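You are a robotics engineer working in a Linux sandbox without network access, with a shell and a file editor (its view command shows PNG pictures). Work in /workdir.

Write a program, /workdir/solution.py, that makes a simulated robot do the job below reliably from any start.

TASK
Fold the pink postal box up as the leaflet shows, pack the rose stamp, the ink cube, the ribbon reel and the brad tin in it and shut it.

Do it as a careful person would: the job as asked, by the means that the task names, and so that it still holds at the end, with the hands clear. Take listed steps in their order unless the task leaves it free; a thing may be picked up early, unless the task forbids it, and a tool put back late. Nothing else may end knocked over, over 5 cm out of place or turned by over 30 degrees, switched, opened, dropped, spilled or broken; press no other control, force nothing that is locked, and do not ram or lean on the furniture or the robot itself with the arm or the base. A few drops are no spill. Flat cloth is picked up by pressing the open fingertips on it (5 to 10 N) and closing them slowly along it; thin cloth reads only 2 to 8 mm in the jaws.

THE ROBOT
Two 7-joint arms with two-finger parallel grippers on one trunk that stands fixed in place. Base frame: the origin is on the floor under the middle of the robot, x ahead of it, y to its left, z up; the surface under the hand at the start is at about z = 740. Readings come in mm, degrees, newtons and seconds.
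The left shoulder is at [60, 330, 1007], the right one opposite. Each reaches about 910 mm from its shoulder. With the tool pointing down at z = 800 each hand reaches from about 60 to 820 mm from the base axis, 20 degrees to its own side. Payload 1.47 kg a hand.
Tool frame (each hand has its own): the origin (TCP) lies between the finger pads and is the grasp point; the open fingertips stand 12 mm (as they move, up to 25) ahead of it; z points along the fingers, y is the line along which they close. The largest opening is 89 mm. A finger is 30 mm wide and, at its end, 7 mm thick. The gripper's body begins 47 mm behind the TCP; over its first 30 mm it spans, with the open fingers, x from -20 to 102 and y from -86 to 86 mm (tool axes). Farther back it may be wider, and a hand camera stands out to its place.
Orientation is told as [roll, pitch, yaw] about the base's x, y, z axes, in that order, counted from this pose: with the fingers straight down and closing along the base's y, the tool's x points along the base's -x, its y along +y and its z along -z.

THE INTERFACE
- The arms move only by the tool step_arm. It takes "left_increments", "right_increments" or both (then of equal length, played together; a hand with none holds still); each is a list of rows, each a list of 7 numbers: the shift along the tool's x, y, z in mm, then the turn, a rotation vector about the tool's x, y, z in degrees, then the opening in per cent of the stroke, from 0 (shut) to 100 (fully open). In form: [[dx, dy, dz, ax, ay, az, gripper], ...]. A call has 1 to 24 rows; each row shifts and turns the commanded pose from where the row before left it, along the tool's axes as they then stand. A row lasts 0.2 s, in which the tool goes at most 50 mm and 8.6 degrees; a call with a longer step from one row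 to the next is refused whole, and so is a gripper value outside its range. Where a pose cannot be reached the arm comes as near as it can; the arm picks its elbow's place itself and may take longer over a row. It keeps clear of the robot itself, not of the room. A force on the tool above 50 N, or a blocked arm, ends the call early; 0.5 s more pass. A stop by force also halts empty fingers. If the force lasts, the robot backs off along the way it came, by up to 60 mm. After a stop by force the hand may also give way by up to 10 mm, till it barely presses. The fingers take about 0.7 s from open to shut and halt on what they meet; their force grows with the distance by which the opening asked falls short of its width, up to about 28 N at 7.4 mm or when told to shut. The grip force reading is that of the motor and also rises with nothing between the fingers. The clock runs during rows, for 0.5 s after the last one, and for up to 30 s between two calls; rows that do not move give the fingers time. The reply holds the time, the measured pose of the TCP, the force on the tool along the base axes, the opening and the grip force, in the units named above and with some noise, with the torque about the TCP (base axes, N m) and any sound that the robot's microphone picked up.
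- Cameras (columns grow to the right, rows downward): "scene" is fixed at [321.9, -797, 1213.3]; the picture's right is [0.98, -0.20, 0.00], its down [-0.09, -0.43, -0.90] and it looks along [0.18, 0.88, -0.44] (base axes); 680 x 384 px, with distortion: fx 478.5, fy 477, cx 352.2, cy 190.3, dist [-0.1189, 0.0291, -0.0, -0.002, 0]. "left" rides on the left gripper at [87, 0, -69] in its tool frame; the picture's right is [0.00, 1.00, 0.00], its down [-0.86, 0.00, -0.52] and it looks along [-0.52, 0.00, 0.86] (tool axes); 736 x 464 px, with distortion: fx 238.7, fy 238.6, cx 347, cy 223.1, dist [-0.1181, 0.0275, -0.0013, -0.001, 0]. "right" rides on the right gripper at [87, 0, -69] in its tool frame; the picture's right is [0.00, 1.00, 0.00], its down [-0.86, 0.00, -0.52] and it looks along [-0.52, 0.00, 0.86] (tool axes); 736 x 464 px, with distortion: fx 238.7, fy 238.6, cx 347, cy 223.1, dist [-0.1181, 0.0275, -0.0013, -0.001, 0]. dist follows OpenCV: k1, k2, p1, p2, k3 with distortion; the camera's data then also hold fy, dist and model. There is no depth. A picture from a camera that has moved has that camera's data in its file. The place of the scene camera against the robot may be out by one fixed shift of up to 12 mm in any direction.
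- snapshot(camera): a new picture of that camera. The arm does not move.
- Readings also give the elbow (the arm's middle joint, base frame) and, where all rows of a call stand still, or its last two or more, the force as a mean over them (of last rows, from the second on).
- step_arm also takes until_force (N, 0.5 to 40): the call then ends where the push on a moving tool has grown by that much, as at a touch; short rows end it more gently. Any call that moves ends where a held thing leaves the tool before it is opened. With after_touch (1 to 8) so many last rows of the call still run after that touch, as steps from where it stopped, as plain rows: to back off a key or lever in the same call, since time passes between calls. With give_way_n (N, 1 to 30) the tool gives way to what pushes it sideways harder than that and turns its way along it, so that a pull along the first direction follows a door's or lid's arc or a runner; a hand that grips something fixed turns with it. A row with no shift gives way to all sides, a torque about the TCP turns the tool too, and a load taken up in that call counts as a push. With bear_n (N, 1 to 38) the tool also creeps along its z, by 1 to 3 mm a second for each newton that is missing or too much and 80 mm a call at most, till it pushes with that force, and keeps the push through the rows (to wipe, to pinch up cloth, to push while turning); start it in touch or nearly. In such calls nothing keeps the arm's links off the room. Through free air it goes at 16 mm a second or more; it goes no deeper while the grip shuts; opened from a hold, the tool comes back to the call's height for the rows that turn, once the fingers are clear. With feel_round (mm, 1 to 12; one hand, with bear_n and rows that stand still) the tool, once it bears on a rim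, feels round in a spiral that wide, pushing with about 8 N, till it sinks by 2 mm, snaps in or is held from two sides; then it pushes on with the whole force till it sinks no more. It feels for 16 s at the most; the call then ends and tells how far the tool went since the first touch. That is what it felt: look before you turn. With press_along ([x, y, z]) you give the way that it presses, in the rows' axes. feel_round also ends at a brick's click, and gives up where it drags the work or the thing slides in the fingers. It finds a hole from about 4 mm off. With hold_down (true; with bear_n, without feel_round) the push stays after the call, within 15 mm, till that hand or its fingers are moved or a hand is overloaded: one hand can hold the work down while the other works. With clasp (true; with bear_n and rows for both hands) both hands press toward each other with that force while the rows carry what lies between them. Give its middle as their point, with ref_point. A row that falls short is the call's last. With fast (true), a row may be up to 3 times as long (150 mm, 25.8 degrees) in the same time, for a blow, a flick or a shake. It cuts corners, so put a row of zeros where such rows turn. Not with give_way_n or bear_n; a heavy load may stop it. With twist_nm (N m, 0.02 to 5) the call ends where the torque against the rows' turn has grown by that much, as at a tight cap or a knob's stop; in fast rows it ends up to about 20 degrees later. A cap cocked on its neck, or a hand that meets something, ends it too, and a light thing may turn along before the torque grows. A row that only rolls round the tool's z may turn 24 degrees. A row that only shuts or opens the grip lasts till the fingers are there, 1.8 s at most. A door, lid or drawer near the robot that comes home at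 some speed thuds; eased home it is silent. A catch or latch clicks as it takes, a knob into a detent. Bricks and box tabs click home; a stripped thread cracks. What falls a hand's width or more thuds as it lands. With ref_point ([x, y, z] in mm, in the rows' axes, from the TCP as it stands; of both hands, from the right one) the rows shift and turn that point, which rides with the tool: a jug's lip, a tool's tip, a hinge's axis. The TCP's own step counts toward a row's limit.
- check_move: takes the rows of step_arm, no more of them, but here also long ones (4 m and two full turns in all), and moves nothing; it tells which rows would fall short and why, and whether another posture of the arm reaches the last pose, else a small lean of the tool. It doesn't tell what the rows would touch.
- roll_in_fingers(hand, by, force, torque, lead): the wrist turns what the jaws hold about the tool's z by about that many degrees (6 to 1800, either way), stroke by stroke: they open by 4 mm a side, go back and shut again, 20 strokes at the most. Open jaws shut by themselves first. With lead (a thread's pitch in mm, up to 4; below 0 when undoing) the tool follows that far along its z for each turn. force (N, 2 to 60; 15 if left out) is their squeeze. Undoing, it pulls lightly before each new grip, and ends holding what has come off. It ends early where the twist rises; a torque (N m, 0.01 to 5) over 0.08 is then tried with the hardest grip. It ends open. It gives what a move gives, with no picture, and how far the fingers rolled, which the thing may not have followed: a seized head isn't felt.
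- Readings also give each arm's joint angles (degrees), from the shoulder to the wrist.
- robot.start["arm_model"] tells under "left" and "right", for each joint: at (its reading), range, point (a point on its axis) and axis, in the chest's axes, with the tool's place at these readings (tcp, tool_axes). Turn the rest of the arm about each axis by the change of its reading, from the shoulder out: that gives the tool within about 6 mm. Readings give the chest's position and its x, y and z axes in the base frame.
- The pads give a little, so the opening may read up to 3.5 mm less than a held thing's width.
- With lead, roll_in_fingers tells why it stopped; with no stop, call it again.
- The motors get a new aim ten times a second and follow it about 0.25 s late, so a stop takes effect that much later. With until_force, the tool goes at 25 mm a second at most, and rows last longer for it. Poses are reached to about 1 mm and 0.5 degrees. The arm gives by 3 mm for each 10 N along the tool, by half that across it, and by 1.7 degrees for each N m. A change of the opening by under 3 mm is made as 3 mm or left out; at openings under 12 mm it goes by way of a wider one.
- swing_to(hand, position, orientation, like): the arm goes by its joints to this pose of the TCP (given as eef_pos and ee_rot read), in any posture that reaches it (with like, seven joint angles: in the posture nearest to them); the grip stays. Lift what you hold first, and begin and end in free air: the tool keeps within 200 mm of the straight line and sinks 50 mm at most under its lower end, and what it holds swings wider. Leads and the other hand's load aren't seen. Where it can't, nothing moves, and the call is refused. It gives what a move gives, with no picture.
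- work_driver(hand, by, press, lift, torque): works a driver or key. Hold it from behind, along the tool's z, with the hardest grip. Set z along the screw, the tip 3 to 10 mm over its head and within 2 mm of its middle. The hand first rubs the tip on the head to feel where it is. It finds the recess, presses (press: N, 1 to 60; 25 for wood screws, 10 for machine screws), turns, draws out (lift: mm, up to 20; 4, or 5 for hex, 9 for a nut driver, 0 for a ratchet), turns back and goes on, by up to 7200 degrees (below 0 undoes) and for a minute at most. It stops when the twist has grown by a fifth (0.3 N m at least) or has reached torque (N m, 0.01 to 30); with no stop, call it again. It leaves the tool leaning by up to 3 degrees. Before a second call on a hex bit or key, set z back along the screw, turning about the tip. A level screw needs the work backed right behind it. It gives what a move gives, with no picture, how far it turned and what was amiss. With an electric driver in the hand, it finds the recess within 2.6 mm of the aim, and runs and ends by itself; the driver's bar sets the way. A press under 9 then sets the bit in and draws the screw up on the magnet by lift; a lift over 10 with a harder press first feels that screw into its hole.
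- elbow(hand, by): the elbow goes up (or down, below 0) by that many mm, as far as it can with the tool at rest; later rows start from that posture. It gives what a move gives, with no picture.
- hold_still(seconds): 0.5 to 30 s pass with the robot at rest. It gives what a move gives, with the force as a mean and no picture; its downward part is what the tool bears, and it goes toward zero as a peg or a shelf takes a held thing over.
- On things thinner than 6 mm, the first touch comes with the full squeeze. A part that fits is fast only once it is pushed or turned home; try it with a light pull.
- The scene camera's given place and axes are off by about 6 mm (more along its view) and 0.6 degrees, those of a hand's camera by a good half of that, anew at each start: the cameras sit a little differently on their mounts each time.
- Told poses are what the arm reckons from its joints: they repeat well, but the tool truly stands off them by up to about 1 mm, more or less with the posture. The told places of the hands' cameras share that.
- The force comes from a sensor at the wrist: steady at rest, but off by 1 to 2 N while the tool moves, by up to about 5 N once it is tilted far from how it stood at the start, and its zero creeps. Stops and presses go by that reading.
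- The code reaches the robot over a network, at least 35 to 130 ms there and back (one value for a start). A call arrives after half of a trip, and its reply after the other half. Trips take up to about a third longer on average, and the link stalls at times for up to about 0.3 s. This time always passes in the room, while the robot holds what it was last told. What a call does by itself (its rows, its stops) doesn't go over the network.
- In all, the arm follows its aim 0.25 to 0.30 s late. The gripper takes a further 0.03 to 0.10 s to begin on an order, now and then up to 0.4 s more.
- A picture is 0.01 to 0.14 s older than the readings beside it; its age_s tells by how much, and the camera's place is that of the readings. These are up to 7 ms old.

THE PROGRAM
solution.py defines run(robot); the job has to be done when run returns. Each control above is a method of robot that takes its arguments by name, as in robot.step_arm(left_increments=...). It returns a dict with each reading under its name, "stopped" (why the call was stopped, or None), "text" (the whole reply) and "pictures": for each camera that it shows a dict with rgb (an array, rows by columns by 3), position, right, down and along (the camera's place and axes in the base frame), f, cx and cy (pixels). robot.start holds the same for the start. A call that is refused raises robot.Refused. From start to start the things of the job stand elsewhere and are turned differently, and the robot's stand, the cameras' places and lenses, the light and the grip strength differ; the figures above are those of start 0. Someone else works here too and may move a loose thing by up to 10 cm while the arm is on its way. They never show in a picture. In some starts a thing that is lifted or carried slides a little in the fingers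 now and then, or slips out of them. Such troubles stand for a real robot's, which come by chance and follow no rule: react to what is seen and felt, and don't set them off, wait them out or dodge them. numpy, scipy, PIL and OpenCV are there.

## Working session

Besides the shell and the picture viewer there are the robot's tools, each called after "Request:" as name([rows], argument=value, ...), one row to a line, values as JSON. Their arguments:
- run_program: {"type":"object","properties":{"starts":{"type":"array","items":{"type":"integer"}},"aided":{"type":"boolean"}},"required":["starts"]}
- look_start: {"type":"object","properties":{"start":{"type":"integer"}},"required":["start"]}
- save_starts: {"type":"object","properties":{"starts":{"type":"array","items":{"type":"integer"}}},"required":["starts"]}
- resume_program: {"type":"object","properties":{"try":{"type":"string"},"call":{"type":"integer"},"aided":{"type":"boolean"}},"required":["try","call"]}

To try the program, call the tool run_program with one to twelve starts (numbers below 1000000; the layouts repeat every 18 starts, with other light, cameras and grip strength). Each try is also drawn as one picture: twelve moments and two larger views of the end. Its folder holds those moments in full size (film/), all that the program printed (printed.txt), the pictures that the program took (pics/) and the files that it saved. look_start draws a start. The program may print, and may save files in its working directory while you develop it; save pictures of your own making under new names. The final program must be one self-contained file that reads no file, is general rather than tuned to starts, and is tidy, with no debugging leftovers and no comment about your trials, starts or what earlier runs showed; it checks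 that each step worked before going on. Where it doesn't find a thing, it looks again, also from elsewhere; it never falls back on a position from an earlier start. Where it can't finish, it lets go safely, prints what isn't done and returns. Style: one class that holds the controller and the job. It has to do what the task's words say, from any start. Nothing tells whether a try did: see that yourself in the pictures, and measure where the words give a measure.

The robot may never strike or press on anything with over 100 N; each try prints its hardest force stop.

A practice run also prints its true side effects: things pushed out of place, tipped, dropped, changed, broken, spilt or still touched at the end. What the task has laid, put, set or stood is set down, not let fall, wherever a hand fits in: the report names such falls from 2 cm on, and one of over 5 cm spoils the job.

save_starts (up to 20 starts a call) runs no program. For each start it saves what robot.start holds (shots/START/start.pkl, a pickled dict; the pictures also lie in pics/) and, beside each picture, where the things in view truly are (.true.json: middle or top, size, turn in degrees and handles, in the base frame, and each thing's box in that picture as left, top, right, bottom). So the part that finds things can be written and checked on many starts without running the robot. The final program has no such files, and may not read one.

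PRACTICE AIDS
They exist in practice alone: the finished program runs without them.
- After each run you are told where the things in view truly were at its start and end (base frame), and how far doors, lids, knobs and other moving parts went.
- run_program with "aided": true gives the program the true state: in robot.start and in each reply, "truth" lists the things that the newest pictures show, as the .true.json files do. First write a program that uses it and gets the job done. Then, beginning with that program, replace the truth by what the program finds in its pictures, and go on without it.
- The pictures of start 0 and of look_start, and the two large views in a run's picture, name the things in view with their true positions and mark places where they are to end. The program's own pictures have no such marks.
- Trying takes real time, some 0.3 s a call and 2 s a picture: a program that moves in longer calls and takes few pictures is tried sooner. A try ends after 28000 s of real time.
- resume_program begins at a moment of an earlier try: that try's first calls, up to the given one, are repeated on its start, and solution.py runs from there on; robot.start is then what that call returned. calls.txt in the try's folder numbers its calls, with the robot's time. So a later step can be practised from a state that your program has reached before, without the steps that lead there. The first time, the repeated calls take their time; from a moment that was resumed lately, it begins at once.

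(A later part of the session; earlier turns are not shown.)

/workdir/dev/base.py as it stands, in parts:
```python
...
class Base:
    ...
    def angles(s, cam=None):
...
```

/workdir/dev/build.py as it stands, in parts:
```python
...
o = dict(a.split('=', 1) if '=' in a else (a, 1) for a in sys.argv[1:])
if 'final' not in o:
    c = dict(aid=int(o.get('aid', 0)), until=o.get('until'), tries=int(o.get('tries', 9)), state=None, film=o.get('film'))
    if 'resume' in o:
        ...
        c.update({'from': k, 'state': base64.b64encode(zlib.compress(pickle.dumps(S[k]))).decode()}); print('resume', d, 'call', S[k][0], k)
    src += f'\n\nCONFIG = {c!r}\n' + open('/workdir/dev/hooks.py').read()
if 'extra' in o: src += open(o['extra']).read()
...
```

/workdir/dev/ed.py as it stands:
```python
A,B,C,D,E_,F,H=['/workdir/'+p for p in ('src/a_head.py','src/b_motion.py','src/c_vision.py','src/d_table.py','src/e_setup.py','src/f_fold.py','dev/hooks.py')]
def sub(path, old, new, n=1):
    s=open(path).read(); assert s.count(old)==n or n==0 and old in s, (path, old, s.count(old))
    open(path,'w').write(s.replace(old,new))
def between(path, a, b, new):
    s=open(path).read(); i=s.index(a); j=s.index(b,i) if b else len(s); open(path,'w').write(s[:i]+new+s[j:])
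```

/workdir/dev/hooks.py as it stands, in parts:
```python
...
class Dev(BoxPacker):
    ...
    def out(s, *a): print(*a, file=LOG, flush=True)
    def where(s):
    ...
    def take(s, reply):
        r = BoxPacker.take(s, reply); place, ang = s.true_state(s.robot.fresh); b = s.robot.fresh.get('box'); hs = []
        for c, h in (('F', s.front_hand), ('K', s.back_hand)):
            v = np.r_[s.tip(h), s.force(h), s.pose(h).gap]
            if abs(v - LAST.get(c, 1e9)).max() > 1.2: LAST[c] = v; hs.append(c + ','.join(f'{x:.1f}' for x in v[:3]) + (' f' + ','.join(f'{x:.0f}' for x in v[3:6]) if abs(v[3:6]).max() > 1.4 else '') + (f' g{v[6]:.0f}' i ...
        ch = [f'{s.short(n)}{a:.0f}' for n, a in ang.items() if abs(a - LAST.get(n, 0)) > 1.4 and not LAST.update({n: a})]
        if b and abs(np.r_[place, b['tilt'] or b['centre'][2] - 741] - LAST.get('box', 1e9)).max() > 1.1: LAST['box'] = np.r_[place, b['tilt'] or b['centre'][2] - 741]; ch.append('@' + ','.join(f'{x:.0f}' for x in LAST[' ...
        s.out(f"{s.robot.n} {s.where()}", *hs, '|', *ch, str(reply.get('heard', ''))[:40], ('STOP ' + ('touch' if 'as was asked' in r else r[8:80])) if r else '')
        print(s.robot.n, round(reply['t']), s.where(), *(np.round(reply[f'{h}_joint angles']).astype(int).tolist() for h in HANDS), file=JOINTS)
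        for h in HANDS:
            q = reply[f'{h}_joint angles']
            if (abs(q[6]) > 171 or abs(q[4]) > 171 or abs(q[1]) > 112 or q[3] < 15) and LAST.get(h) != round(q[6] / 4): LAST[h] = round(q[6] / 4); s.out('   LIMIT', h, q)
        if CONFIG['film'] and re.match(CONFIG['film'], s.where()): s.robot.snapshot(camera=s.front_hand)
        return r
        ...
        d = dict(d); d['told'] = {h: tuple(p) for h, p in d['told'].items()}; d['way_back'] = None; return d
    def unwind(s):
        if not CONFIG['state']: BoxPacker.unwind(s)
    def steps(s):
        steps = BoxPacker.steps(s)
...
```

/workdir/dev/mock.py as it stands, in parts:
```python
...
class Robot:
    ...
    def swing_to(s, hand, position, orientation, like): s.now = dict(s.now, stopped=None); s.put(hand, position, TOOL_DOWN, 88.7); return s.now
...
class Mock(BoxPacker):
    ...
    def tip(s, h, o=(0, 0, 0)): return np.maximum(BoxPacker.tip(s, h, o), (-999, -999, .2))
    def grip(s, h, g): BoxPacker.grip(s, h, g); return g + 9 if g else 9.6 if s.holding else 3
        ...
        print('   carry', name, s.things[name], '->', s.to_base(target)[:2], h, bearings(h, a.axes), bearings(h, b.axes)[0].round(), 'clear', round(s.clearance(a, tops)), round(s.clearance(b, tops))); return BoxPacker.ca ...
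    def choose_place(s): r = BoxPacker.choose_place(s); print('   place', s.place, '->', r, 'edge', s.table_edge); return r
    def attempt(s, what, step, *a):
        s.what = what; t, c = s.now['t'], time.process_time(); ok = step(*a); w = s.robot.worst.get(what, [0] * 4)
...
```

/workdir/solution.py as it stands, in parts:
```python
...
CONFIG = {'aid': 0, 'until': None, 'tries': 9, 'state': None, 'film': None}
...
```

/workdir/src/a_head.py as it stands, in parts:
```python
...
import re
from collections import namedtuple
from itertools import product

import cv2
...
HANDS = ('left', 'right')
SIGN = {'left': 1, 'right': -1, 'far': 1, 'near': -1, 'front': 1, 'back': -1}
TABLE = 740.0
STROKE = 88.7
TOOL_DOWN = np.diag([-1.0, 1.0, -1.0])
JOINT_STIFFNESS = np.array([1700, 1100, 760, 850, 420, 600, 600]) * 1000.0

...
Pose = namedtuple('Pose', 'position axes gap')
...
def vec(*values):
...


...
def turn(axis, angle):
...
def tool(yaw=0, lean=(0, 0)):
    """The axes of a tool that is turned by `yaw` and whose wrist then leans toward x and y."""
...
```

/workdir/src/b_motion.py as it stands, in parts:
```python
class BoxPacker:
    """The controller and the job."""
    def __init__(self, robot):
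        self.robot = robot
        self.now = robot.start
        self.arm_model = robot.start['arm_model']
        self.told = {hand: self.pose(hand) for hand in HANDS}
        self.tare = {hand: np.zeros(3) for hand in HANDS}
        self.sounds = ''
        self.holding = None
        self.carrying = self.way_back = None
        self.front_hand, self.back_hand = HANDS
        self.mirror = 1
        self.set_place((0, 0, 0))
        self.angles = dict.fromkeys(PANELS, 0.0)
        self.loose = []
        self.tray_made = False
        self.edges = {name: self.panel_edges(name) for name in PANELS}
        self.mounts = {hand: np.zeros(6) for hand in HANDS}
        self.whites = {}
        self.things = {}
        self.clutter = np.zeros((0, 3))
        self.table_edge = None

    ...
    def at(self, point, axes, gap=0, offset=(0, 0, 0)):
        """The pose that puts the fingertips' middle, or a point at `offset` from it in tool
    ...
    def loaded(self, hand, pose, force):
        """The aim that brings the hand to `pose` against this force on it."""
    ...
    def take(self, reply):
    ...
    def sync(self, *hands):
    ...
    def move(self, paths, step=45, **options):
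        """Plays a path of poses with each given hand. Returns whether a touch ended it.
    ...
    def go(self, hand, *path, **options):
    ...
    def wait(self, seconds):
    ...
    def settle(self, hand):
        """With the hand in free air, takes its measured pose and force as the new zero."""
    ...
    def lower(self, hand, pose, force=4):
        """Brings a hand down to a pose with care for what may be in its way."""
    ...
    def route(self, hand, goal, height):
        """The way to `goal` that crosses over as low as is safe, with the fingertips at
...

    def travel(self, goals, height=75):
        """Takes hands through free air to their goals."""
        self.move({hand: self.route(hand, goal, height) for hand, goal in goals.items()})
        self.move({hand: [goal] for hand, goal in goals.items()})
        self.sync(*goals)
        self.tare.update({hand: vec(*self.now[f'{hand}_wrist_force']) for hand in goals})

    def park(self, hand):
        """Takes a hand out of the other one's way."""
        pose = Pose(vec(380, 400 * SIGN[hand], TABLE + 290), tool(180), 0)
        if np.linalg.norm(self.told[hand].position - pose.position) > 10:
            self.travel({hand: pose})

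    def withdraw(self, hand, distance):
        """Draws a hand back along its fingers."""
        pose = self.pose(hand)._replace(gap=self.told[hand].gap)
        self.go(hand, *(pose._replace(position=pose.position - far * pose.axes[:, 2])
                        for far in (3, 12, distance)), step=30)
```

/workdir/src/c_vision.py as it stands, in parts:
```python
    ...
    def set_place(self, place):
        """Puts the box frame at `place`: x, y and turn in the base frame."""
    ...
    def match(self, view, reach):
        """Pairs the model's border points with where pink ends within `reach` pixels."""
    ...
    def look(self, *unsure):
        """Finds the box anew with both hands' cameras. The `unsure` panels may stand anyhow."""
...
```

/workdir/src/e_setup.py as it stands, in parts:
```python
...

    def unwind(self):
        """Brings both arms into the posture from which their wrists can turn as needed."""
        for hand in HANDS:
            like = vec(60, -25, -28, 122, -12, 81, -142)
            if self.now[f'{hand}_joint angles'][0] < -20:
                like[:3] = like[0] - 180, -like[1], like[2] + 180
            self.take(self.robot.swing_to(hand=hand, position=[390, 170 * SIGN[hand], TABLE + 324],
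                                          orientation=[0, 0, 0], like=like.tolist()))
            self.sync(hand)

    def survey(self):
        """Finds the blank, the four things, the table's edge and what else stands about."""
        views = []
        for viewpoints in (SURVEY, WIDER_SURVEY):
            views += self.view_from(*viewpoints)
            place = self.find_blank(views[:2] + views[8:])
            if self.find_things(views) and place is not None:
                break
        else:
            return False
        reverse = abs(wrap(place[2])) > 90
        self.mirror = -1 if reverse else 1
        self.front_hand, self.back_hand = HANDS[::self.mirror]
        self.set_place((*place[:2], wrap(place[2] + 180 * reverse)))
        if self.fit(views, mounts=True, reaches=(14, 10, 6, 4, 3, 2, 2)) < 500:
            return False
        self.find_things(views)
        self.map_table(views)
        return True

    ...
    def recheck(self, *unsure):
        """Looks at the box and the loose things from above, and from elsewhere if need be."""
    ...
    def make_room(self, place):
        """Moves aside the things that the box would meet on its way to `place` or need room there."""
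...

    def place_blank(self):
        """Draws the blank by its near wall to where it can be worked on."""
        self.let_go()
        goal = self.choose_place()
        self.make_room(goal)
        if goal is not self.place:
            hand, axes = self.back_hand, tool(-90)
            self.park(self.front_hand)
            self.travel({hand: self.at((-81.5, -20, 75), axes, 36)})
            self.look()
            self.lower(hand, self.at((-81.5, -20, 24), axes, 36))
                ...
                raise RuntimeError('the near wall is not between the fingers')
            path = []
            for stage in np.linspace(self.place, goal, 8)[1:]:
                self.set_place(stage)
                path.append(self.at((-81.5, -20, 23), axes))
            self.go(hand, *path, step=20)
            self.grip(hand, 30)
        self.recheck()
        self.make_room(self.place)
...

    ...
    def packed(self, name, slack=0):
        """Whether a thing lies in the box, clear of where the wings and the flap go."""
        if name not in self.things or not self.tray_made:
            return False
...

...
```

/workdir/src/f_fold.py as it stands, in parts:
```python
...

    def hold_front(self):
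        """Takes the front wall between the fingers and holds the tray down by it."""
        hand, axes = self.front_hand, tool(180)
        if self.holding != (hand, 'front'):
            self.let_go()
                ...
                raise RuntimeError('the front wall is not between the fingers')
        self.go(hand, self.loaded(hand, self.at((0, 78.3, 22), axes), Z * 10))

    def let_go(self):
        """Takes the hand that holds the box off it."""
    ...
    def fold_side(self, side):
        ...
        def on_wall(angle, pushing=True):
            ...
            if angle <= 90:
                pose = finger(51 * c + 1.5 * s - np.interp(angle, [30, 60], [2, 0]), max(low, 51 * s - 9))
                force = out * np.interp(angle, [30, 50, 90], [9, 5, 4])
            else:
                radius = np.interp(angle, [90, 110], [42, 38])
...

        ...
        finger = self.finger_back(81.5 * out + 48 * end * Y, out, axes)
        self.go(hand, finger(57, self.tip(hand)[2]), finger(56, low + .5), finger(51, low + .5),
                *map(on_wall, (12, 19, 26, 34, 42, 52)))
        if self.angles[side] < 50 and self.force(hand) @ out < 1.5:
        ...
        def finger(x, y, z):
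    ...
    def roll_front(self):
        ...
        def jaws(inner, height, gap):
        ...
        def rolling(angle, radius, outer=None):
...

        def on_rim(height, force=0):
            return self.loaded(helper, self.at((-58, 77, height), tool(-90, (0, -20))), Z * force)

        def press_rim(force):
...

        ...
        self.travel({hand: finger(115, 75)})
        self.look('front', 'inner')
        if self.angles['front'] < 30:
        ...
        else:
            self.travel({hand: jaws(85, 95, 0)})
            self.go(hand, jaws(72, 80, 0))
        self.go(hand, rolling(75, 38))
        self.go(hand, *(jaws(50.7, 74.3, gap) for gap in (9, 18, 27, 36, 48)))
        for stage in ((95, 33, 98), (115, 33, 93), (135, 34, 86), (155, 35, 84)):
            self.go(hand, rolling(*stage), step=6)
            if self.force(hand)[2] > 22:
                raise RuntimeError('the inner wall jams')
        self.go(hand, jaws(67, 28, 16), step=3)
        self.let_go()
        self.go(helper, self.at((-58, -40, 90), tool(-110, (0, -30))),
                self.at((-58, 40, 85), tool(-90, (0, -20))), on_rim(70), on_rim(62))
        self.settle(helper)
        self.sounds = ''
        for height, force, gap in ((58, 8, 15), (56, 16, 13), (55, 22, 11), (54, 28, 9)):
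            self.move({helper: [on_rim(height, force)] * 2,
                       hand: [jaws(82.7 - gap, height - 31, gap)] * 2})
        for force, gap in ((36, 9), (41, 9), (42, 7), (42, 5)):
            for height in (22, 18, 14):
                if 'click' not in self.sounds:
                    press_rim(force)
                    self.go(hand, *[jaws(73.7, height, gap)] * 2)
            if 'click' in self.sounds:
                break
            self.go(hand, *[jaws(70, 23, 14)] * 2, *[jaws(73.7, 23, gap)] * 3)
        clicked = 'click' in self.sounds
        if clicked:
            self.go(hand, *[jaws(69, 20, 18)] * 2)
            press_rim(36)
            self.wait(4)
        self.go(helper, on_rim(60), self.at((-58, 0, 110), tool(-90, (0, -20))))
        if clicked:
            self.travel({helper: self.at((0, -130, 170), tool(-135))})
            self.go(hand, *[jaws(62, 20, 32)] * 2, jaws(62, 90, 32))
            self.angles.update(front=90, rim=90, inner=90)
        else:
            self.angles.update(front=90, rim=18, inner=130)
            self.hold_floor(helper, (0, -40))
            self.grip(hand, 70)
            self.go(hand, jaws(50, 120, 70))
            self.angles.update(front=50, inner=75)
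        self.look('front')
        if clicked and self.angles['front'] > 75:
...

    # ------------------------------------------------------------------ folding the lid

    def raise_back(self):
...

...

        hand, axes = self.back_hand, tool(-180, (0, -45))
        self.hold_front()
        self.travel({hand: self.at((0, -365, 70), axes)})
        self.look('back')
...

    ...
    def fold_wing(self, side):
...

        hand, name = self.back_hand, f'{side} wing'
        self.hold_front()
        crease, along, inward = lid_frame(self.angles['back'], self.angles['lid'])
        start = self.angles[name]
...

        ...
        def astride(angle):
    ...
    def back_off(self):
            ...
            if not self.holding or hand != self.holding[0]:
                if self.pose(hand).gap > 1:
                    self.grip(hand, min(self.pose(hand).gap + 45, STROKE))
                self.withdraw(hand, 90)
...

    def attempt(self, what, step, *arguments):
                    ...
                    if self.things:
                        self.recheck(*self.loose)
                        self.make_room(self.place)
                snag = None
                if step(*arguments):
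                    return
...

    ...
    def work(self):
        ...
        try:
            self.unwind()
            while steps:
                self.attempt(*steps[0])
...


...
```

```bash
cd /workdir
cat > /tmp/e.py <<'EOF'
import sys; sys.path.insert(0,'/workdir/dev')
from ed import *
sub(A, "JOINT_STIFFNESS =", "REST_JOINTS = [31, -37, -34, 133, -20, 80, 8]\nJOINT_STIFFNESS =")
sub(A, "from collections import namedtuple\n", "from collections import namedtuple\nfrom contextlib import suppress\n")
sub(A, "        self.tray_made = False\n", "        self.tray_place = None\n")
between(B, "    def travel(self", "    def withdraw(", '''    def travel(self, goals, height=75):
        """Takes hands through free air to their goals, and keeps their elbows high."""
        for hand in goals:
            if self.wound_up(hand) and not self.carrying:
                self.park(hand)
        self.move({hand: self.route(hand, goal, height) for hand, goal in goals.items()})
        for hand in goals:
            if self.now[f'{hand}_elbow'][2] < TABLE + 380:
                self.take(self.robot.elbow(hand=hand, by=150))
        self.move({hand: [goal] for hand, goal in goals.items()})
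        self.sync(*goals)
        self.tare.update({hand: vec(*self.now[f'{hand}_wrist_force']) for hand in goals})

    @staticmethod
    def rest_pose(hand):
        return Pose(vec(380, 400 * SIGN[hand], TABLE + 290), tool(180), 0)

    def wound_up(self, hand):
        """Whether an arm has drifted into a posture in which its shoulder runs out of turn."""
        joints = self.now[f'{hand}_joint angles']
        return not -40 < joints[0] < 130 or abs(joints[2]) > 110

    def unwind(self, hand):
        with suppress(self.robot.Refused):
            self.take(self.robot.swing_to(hand=hand, position=self.rest_pose(hand).position.tolist(),
                                          orientation=[0, 0, 180], like=REST_JOINTS))
            self.sync(hand)

    def park(self, hand):
        """Takes a hand out of the other one's way."""
        pose = self.rest_pose(hand)
        if np.linalg.norm(self.told[hand].position - pose.position) > 10:
            self.go(hand, *self.route(hand, pose, 75))
        if self.wound_up(hand):
            self.unwind(hand)

''')
between(E_, "    def unwind(self", "    def survey(", "")
sub(E_, """            path = []
            for stage in np.linspace(self.place, goal, 8)[1:]:
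                self.set_place(stage)
                path.append(self.at((-81.5, -20, 23), axes))
            self.go(hand, *path, step=20)
            self.grip(hand, 30)
""", """            self.draw(hand, (-81.5, -20, 23), axes, goal)
            self.grip(hand, 30)
""")
sub(E_, "    def place_blank(self):", '''    def draw(self, hand, point, axes, goal):
        """Slides the box to a new place with a hand that pinches it at this point."""
        path = []
        for stage in np.linspace(self.place, goal, 8)[1:]:
            self.set_place(stage)
            path.append(self.at(point, axes))
        self.go(hand, *path, step=20)

    def place_blank(self):''')
sub(E_, "not self.tray_made", "self.tray_place is None")
sub(F, """    def hold_front(self):
        \"\"\"Takes the front wall between the fingers and holds the tray down by it.\"\"\"
""", """    def hold_front(self, place):
        \"\"\"Takes the front wall between the fingers, draws the tray to `place` and holds it down.\"\"\"
""")
sub(F, """        self.go(hand, self.loaded(hand, self.at((0, 78.3, 22), axes), Z * 10))
""", """        if np.linalg.norm((self.place - place) * (1, 1, 3)) > 15:
            self.draw(hand, (0, 78.3, 22), axes, place)
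        self.go(hand, self.loaded(hand, self.at((0, 78.3, 22), axes), Z * 10))
""")
sub(F, """                pose = finger(51 * c + 1.5 * s - np.interp(angle, [30, 60], [2, 0]), max(low, 51 * s - 9))
                force = out * np.interp(angle, [30, 50, 90], [9, 5, 4])
""", """                pose = finger(51 * c + 1.5 * s, max(low, 51 * s - np.interp(angle, [30, 60], [6.5, 9])))
                force = out * np.interp(angle, [30, 50, 90], [9, 6, 4])
""")
sub(F, """finger(57, self.tip(hand)[2]), finger(56, low + .5), finger(51, low + .5),
""", """finger(58, self.tip(hand)[2]), finger(57, low + 2), finger(51, low + 2),
""")
sub(F, """        def on_rim(height, force=0):
""", """        def astride(outer, height, gap, lean):
            return self.at((30, outer, height), tool(180, (15, lean)), gap, -Y * gap / 2)

        def on_rim(height, force=0):
""")
sub(F, "self.look('front', 'inner')", "self.look('front', 'rim', 'inner')")
between(F, """        else:
            self.travel({hand: jaws(85, 95, 0)})""", "    # ------------------------------------------------------------------ folding the lid", '''            self.go(hand, rolling(75, 38))
            self.go(hand, *(jaws(50.7, 74.3, gap) for gap in (9, 18, 27, 36, 48)))
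        else:
            self.travel({hand: astride(128, 90, STROKE, 0)})
            self.lower(hand, astride(128, 36, STROKE, 0))
            self.go(hand, astride(104, 42, STROKE, 10), astride(86, 50, STROKE, 18), step=8)
            self.go(hand, *(astride(86, 50, gap, 20) for gap in (70, 55, 42, 42)))
        self.angles.update(front=50, rim=30, inner=76)
        for stage in ((95, 33, 98), (115, 33, 93), (135, 34, 86), (155, 35, 84)):
            self.go(hand, rolling(*stage), step=6)
            if self.force(hand)[2] > 22:
                raise RuntimeError('the inner wall jams')
        self.go(hand, jaws(67, 28, 16), step=3)
        self.let_go()
        self.go(helper, self.at((-58, -40, 90), tool(-110, (0, -30))),
                self.at((-58, 40, 85), tool(-90, (0, -20))), on_rim(70), on_rim(62))
        self.settle(helper)
        self.sounds = ''
        self.move({helper: [on_rim(58, 8)] * 2, hand: [jaws(66.7, 27, 16)] * 2})
        for gap in (9, 10, 9, 11, 8, 10):
            self.move({helper: [on_rim(56, 18)] * 3, hand: [jaws(68.7, 25, 14)] * 3})
            self.move({helper: [on_rim(54, 26)] * 3, hand: [jaws(82.7 - gap, 23, gap)] * 3})
            for force, height in ((36, 22), (41, 18), (43, 15)):
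                if 'click' not in self.sounds:
                    press_rim(force)
                    self.go(hand, *[jaws(82.7 - gap, height, gap)] * 2)
            if 'click' in self.sounds:
                break
        else:
            self.go(helper, on_rim(60), self.at((-58, 0, 110), tool(-90, (0, -20))))
            self.grip(hand, STROKE)
            raise RuntimeError("the inner wall's tabs don't click home")
        self.go(hand, *[jaws(69, 20, 18)] * 2)
        press_rim(36)
        self.wait(4)
        self.go(helper, on_rim(60), self.at((-58, 0, 110), tool(-90, (0, -20))))
        self.travel({helper: self.at((0, -130, 170), tool(-135))})
        self.go(hand, *[jaws(62, 20, 32)] * 2, jaws(62, 90, 32))
        self.angles.update(front=90, rim=90, inner=90)
        self.look('front')
        if self.angles['front'] < 75:
            return False
        self.angles.update(dict.fromkeys(self.loose, 90))
        self.loose, self.tray_place = [], self.place
        return True

''')
sub(F, """        self.hold_front()
        self.travel({hand: self.at((0, -365, 70), axes)})""", """        self.hold_front(self.tray_place)
        self.travel({hand: self.at((0, -365, 70), axes)})""")
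sub(F, """        self.hold_front()
        self.go(hand, *map(under_lid""", """        self.hold_front(self.place)
        self.go(hand, *map(under_lid""")
sub(F, """        hand, name = self.back_hand, f'{side} wing'
        self.hold_front()
""", """        hand, name, (x, y, yaw) = self.back_hand, f'{side} wing', self.tray_place
        if side == 'near':
            x, yaw = min(x + 30, 450), 10 * self.mirror
        self.hold_front((x, y, yaw))
""")
sub(F, """        self.hold_front()
        facing =""", """        self.hold_front(self.tray_place)
        facing =""")
sub(F, """                if self.pose(hand).gap > 1:
""", """                self.go(hand, self.pose(hand)._replace(gap=self.told[hand].gap))
                if self.pose(hand).gap > 1:
""")
sub(F, "            self.unwind()\n", "            for hand in HANDS:\n                self.unwind(hand)\n")
sub(H, """    def unwind(s):
        if not CONFIG['state']: BoxPacker.unwind(s)
""", """    def unwind(s, hand):
        if not CONFIG['state'] or STATES: BoxPacker.unwind(s, hand); s.out('  UNWIND', hand, s.now[f'{hand}_joint angles'][:3])
""")
sub(H, "(f' g{v[6]:.0f}' if v[6] > 1 else '')", "(f' g{v[6]:.0f}' if v[6] > 14 else f\" g{v[6]:.1f}/{reply[h + '_finger_force']:.0f}\" if v[6] > 1 else '')")
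sub(H, "        return r\n    def check_arrival", """        for i, (rx, k) in enumerate(CONFIG['trip']):
            if re.match(rx, s.where()):
                LAST['trip', i] = LAST.get(('trip', i), 0) + 1
                if LAST['trip', i] == k: s.sync(*HANDS); raise RuntimeError('test trip')
        return r
    def check_arrival""")
sub('/workdir/dev/build.py', "film=o.get('film'))", "film=o.get('film'), trip=[(t.rsplit('#')[0], int(t.rsplit('#')[1])) for t in o.get('trip', '').split(',') if t])")
EOF
python3 /tmp/e.py; cat dev/mock.py
```

```text
"""dry run: ideal kinematics, recorded survey views, faked forces; reports clearances"""
import sys, pickle, time; sys.path.insert(0, '/workdir/dev')
from off import *
def cloud(pose):
    pts = [np.array(list(product(np.linspace(x0, x1, 5), np.linspace(-y, y, 7), np.linspace(z0, z1, 12 if z0 < -200 else 4)))) for x0, x1, y, z0, z1 in hand_blocks(pose.gap)]
    return [p @ pose.axes.T + pose.position for p in pts]
def strain(hand, pose):
    arm = pose.position - 247 * pose.axes[:, 2] - vec(60, 330 * SIGN[hand], 1007); along = arm @ pose.axes[:, 2]
    return np.hypot(along, np.sqrt(arm @ arm - along ** 2) - 76), abs(SIGN[hand] * (bearings(hand, pose.axes)[0] - np.degrees(np.arctan2(arm[1], arm[0]))) - 180)
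def dist(pose, pts):
    local = (pts - pose.position) @ pose.axes
    return min((abs(local - vec(x0 + x1, 0, z0 + z1) / 2) - vec(x1 - x0, 2 * y, z1 - z0) / 2).max(1).min() for x0, x1, y, z0, z1 in hand_blocks(pose.gap))
class Robot:
    class Refused(Exception): pass
    def __init__(s, n): s.start = pickle.load(open(f'/workdir/shots/{n % 18}/start.pkl', 'rb')); s.now = dict(s.start); s.calls = 0; s.worst = {}
    def put(s, h, p, R, g):
        s.now[h + '_eef_pos'] = list(p); s.now[h + '_ee_rot'] = list(Rotation.from_matrix(R @ TOOL_DOWN).as_euler('xyz', degrees=True)); s.now[h + '_grip_width'] = g
    def swing_to(s, hand, position, orientation, like): s.now = dict(s.now, stopped=None); s.put(hand, position, TOOL_DOWN, 88.7); return s.now
    def step_arm(s, **k):
        s.calls += 1; s.now = dict(s.now, stopped=None); b = s.b; n = max(len(k.get(h + '_increments', [])) for h in HANDS); assert 0 < n <= 24
        P = {h: b.pose(h) for h in HANDS}
        for i in range(n):
            for h in HANDS:
                if h + '_increments' not in k: continue
                r = k[h + '_increments'][i]; assert np.linalg.norm(r[:3]) <= 50 and np.linalg.norm(r[3:6]) <= 8.6 and 0 <= r[6] <= 100, r
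                P[h] = Pose(P[h].position + P[h].axes @ r[:3], P[h].axes @ turn(r[3:6], 1), r[6] * .887); s.put(h, *P[h])
            C = {h: cloud(P[h]) for h in HANDS}; w = s.worst.setdefault(b.what, [99, 99, 0, 99])
            d = dist(P['left'], np.concatenate(C['right']))
            if d < 5 and VERBOSE: print('      near', round(d), s.calls, i, [(BoxPacker.tip(b, h).round(), bearings(h, P[h].axes).round()) for h in HANDS])
            w[0] = min(w[0], d); w[1] = min(w[1], min(np.concatenate(C[h][2:])[:, 2].min() for h in HANDS) - TABLE)
            w[2] = np.maximum(w[2], np.max([strain(h, P[h]) for h in HANDS], 0)); w[3] = min(w[3], *(b.clearance(P[h], b.clutter) for h in HANDS))
        s.now['t'] += .5 + .2 * n; s.now['heard'] = 'click'; return s.now
    def hold_still(s, seconds): s.now['t'] += seconds; return s.now
class Mock(BoxPacker):
    what = ''
    def snap(s, hand):
        if s.pics: v = s.pics.pop(0); return s.develop(v, v['hand'])
    def track(s, views, unsure=()): s.loose += [n for n in unsure if n not in s.loose]
    def spot(s, name, views, *a, **k): return BoxPacker.spot(s, name, views, *a, **k) if views[0] else s.things[name]
    def check_arrival(s, *h): pass
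    def give(s, h, f): BoxPacker.give(s, h, f); return np.zeros(3)
    def force(s, h): return Z * 30 if s.holding and s.holding[0] == h else vec(13 * np.sign(s.tip(h)[0]), 13, 5)
    def tip(s, h, o=(0, 0, 0)): return np.maximum(BoxPacker.tip(s, h, o), (-999, -999, .2))
    def grip(s, h, g): BoxPacker.grip(s, h, g); return g + 9 if g else 9.6 if s.holding else 3
    def set_down(s, h, p): s.now[h + '_grip_width'] = 60; s.travel({h: s.above(p, 65)}); s.go(h, p); s.carrying = None; s.go(h, s.above(p, 70))
    def carry(s, name, target):
        h, a, b = s.plan_carry(name, target); tops = s.obstacles(name)
        print('   carry', name, s.things[name], '->', s.to_base(target)[:2], h, bearings(h, a.axes), bearings(h, b.axes)[0].round(), 'clear', round(s.clearance(a, tops)), round(s.clearance(b, tops))); return BoxPacker.carry(s, name, target)
    def choose_place(s): r = BoxPacker.choose_place(s); print('   place', s.place, '->', r, 'edge', s.table_edge); return r
    def attempt(s, what, step, *a):
        s.what = what; t, c = s.now['t'], time.process_time(); ok = step(*a); w = s.robot.worst.get(what, [0] * 4)
        if VERBOSE or not ok or w[0] < 8 or w[1] < 10 or (w[2] > vec(634, 172)).any() or w[3] < 10: print(f'{what:38} {ok} {s.now["t"] - t:3.0f}s cpu {time.process_time() - c:4.1f} hands {w[0]:.0f} table {w[1]:.0f} strain {np.round(w[2])} clutter {w[3]:.0f}')
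VERBOSE = len(sys.argv) == 2
for k in map(int, sys.argv[1:]):
    r = Robot(k); r.b = b = Mock(r); b.pics = pickle.load(open(f'/workdir/runs/060_start{k}/views.pkl', 'rb')); b.work(); print(k, r.calls, 'calls', round(r.now['t']), 's')Traceback (most recent call last):
  File "/tmp/e.py", line 5, in <module>
    sub(A, "        self.tray_made = False\n", "        self.tray_place = None\n")
    ~~~^^^^^^^^^^^^^^^^^^^^^^^^^^^^^^^^^^^^^^^^^^^^^^^^^^^^^^^^^^^^^^^^^^^^^^^^^^^
  File "/workdir/dev/ed.py", line 3, in sub
    s=open(path).read(); assert s.count(old)==n or n==0 and old in s, (path, old, s.count(old))
                                ^^^^^^^^^^^^^^^^^^^^^^^^^^^^^^^^^^^^
AssertionError: ('/workdir/src/a_head.py', '        self.tray_made = False\n', 0)
```

```bash
cd /workdir; sed -i '3,4d' /tmp/e.py; sed -i 's|^sub(A, "        self.tray_made|sub(B, "        self.tray_made|' /tmp/e.py; python3 /tmp/e.py; grep -n "tray_made" src/*.py dev/*.py; sed -i "s/s.put(hand, position, TOOL_DOWN, 88.7)/s.put(hand, position, tool(180), 88.7)/; s/    def check_arrival(s, \*h): pass/    def check_arrival(s, *h): pass\n    def wound_up(s, h): return False/" dev/mock.py;  python3 dev/build.py final && python3 dev/mock.py 20 21 27 28 31 34 2>&1 | grep -v carry
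```

```text
   place [512.59  88.13 -48.97] -> [445.   0.   0.] edge 352.0
The box is folded, packed and shut.
20 248 calls 436 s
   place [470.29 -68.69   4.46] -> [415. -40.   4.] edge 252.0
draw the blank within reach            True  37s cpu  1.1 hands 66 table 20 strain [591.  71.] clutter 9
The box is folded, packed and shut.
21 261 calls 451 s
   place [ 534.98 -225.17  -17.69] -> [445.   0.   0.] edge 352.0
pack the brad tin                      True  20s cpu  1.0 hands 99 table 59 strain [639.  79.] clutter 16
The box is folded, packed and shut.
27 260 calls 450 s
   place [385.7   -7.62 -18.27] -> [415.   0.   0.] edge 252.0
The box is folded, packed and shut.
28 247 calls 435 s
   place [378.37  17.43 -15.45] -> [415.  20.   0.] edge 204.0
The box is folded, packed and shut.
31 275 calls 464 s
   place [ 466.49 -191.66   23.42] -> [425.   0.   0.] edge 256.0
The box is folded, packed and shut.
34 259 calls 449 s
```

```bash
cd /workdir; cat > /tmp/e.py <<'EOF'
import sys; sys.path.insert(0,'/workdir/dev')
from ed import *
sub(B, "        self.tray_place = None\n", "        self.placed = False\n        self.tray_place = None\n")
sub(E_, """        self.make_room(self.place)
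        return np.linalg.norm((self.place - goal) * (1, .5, 3)) < 25
""", """        self.placed = np.linalg.norm((self.place - goal) * (1, .5, 3)) < 25
        if self.placed:
            self.make_room(self.place)
        return self.placed
""")
sub(F, """                        self.recheck(*self.loose)
                        self.make_room(self.place)
""", """                        self.recheck(*self.loose)
                    if self.placed:
                        self.make_room(self.place)
""")
EOF
python3 /tmp/e.py; python3 dev/build.py aid=0 tries=3 'film=shut|press:'
```

```text
(no output)
```

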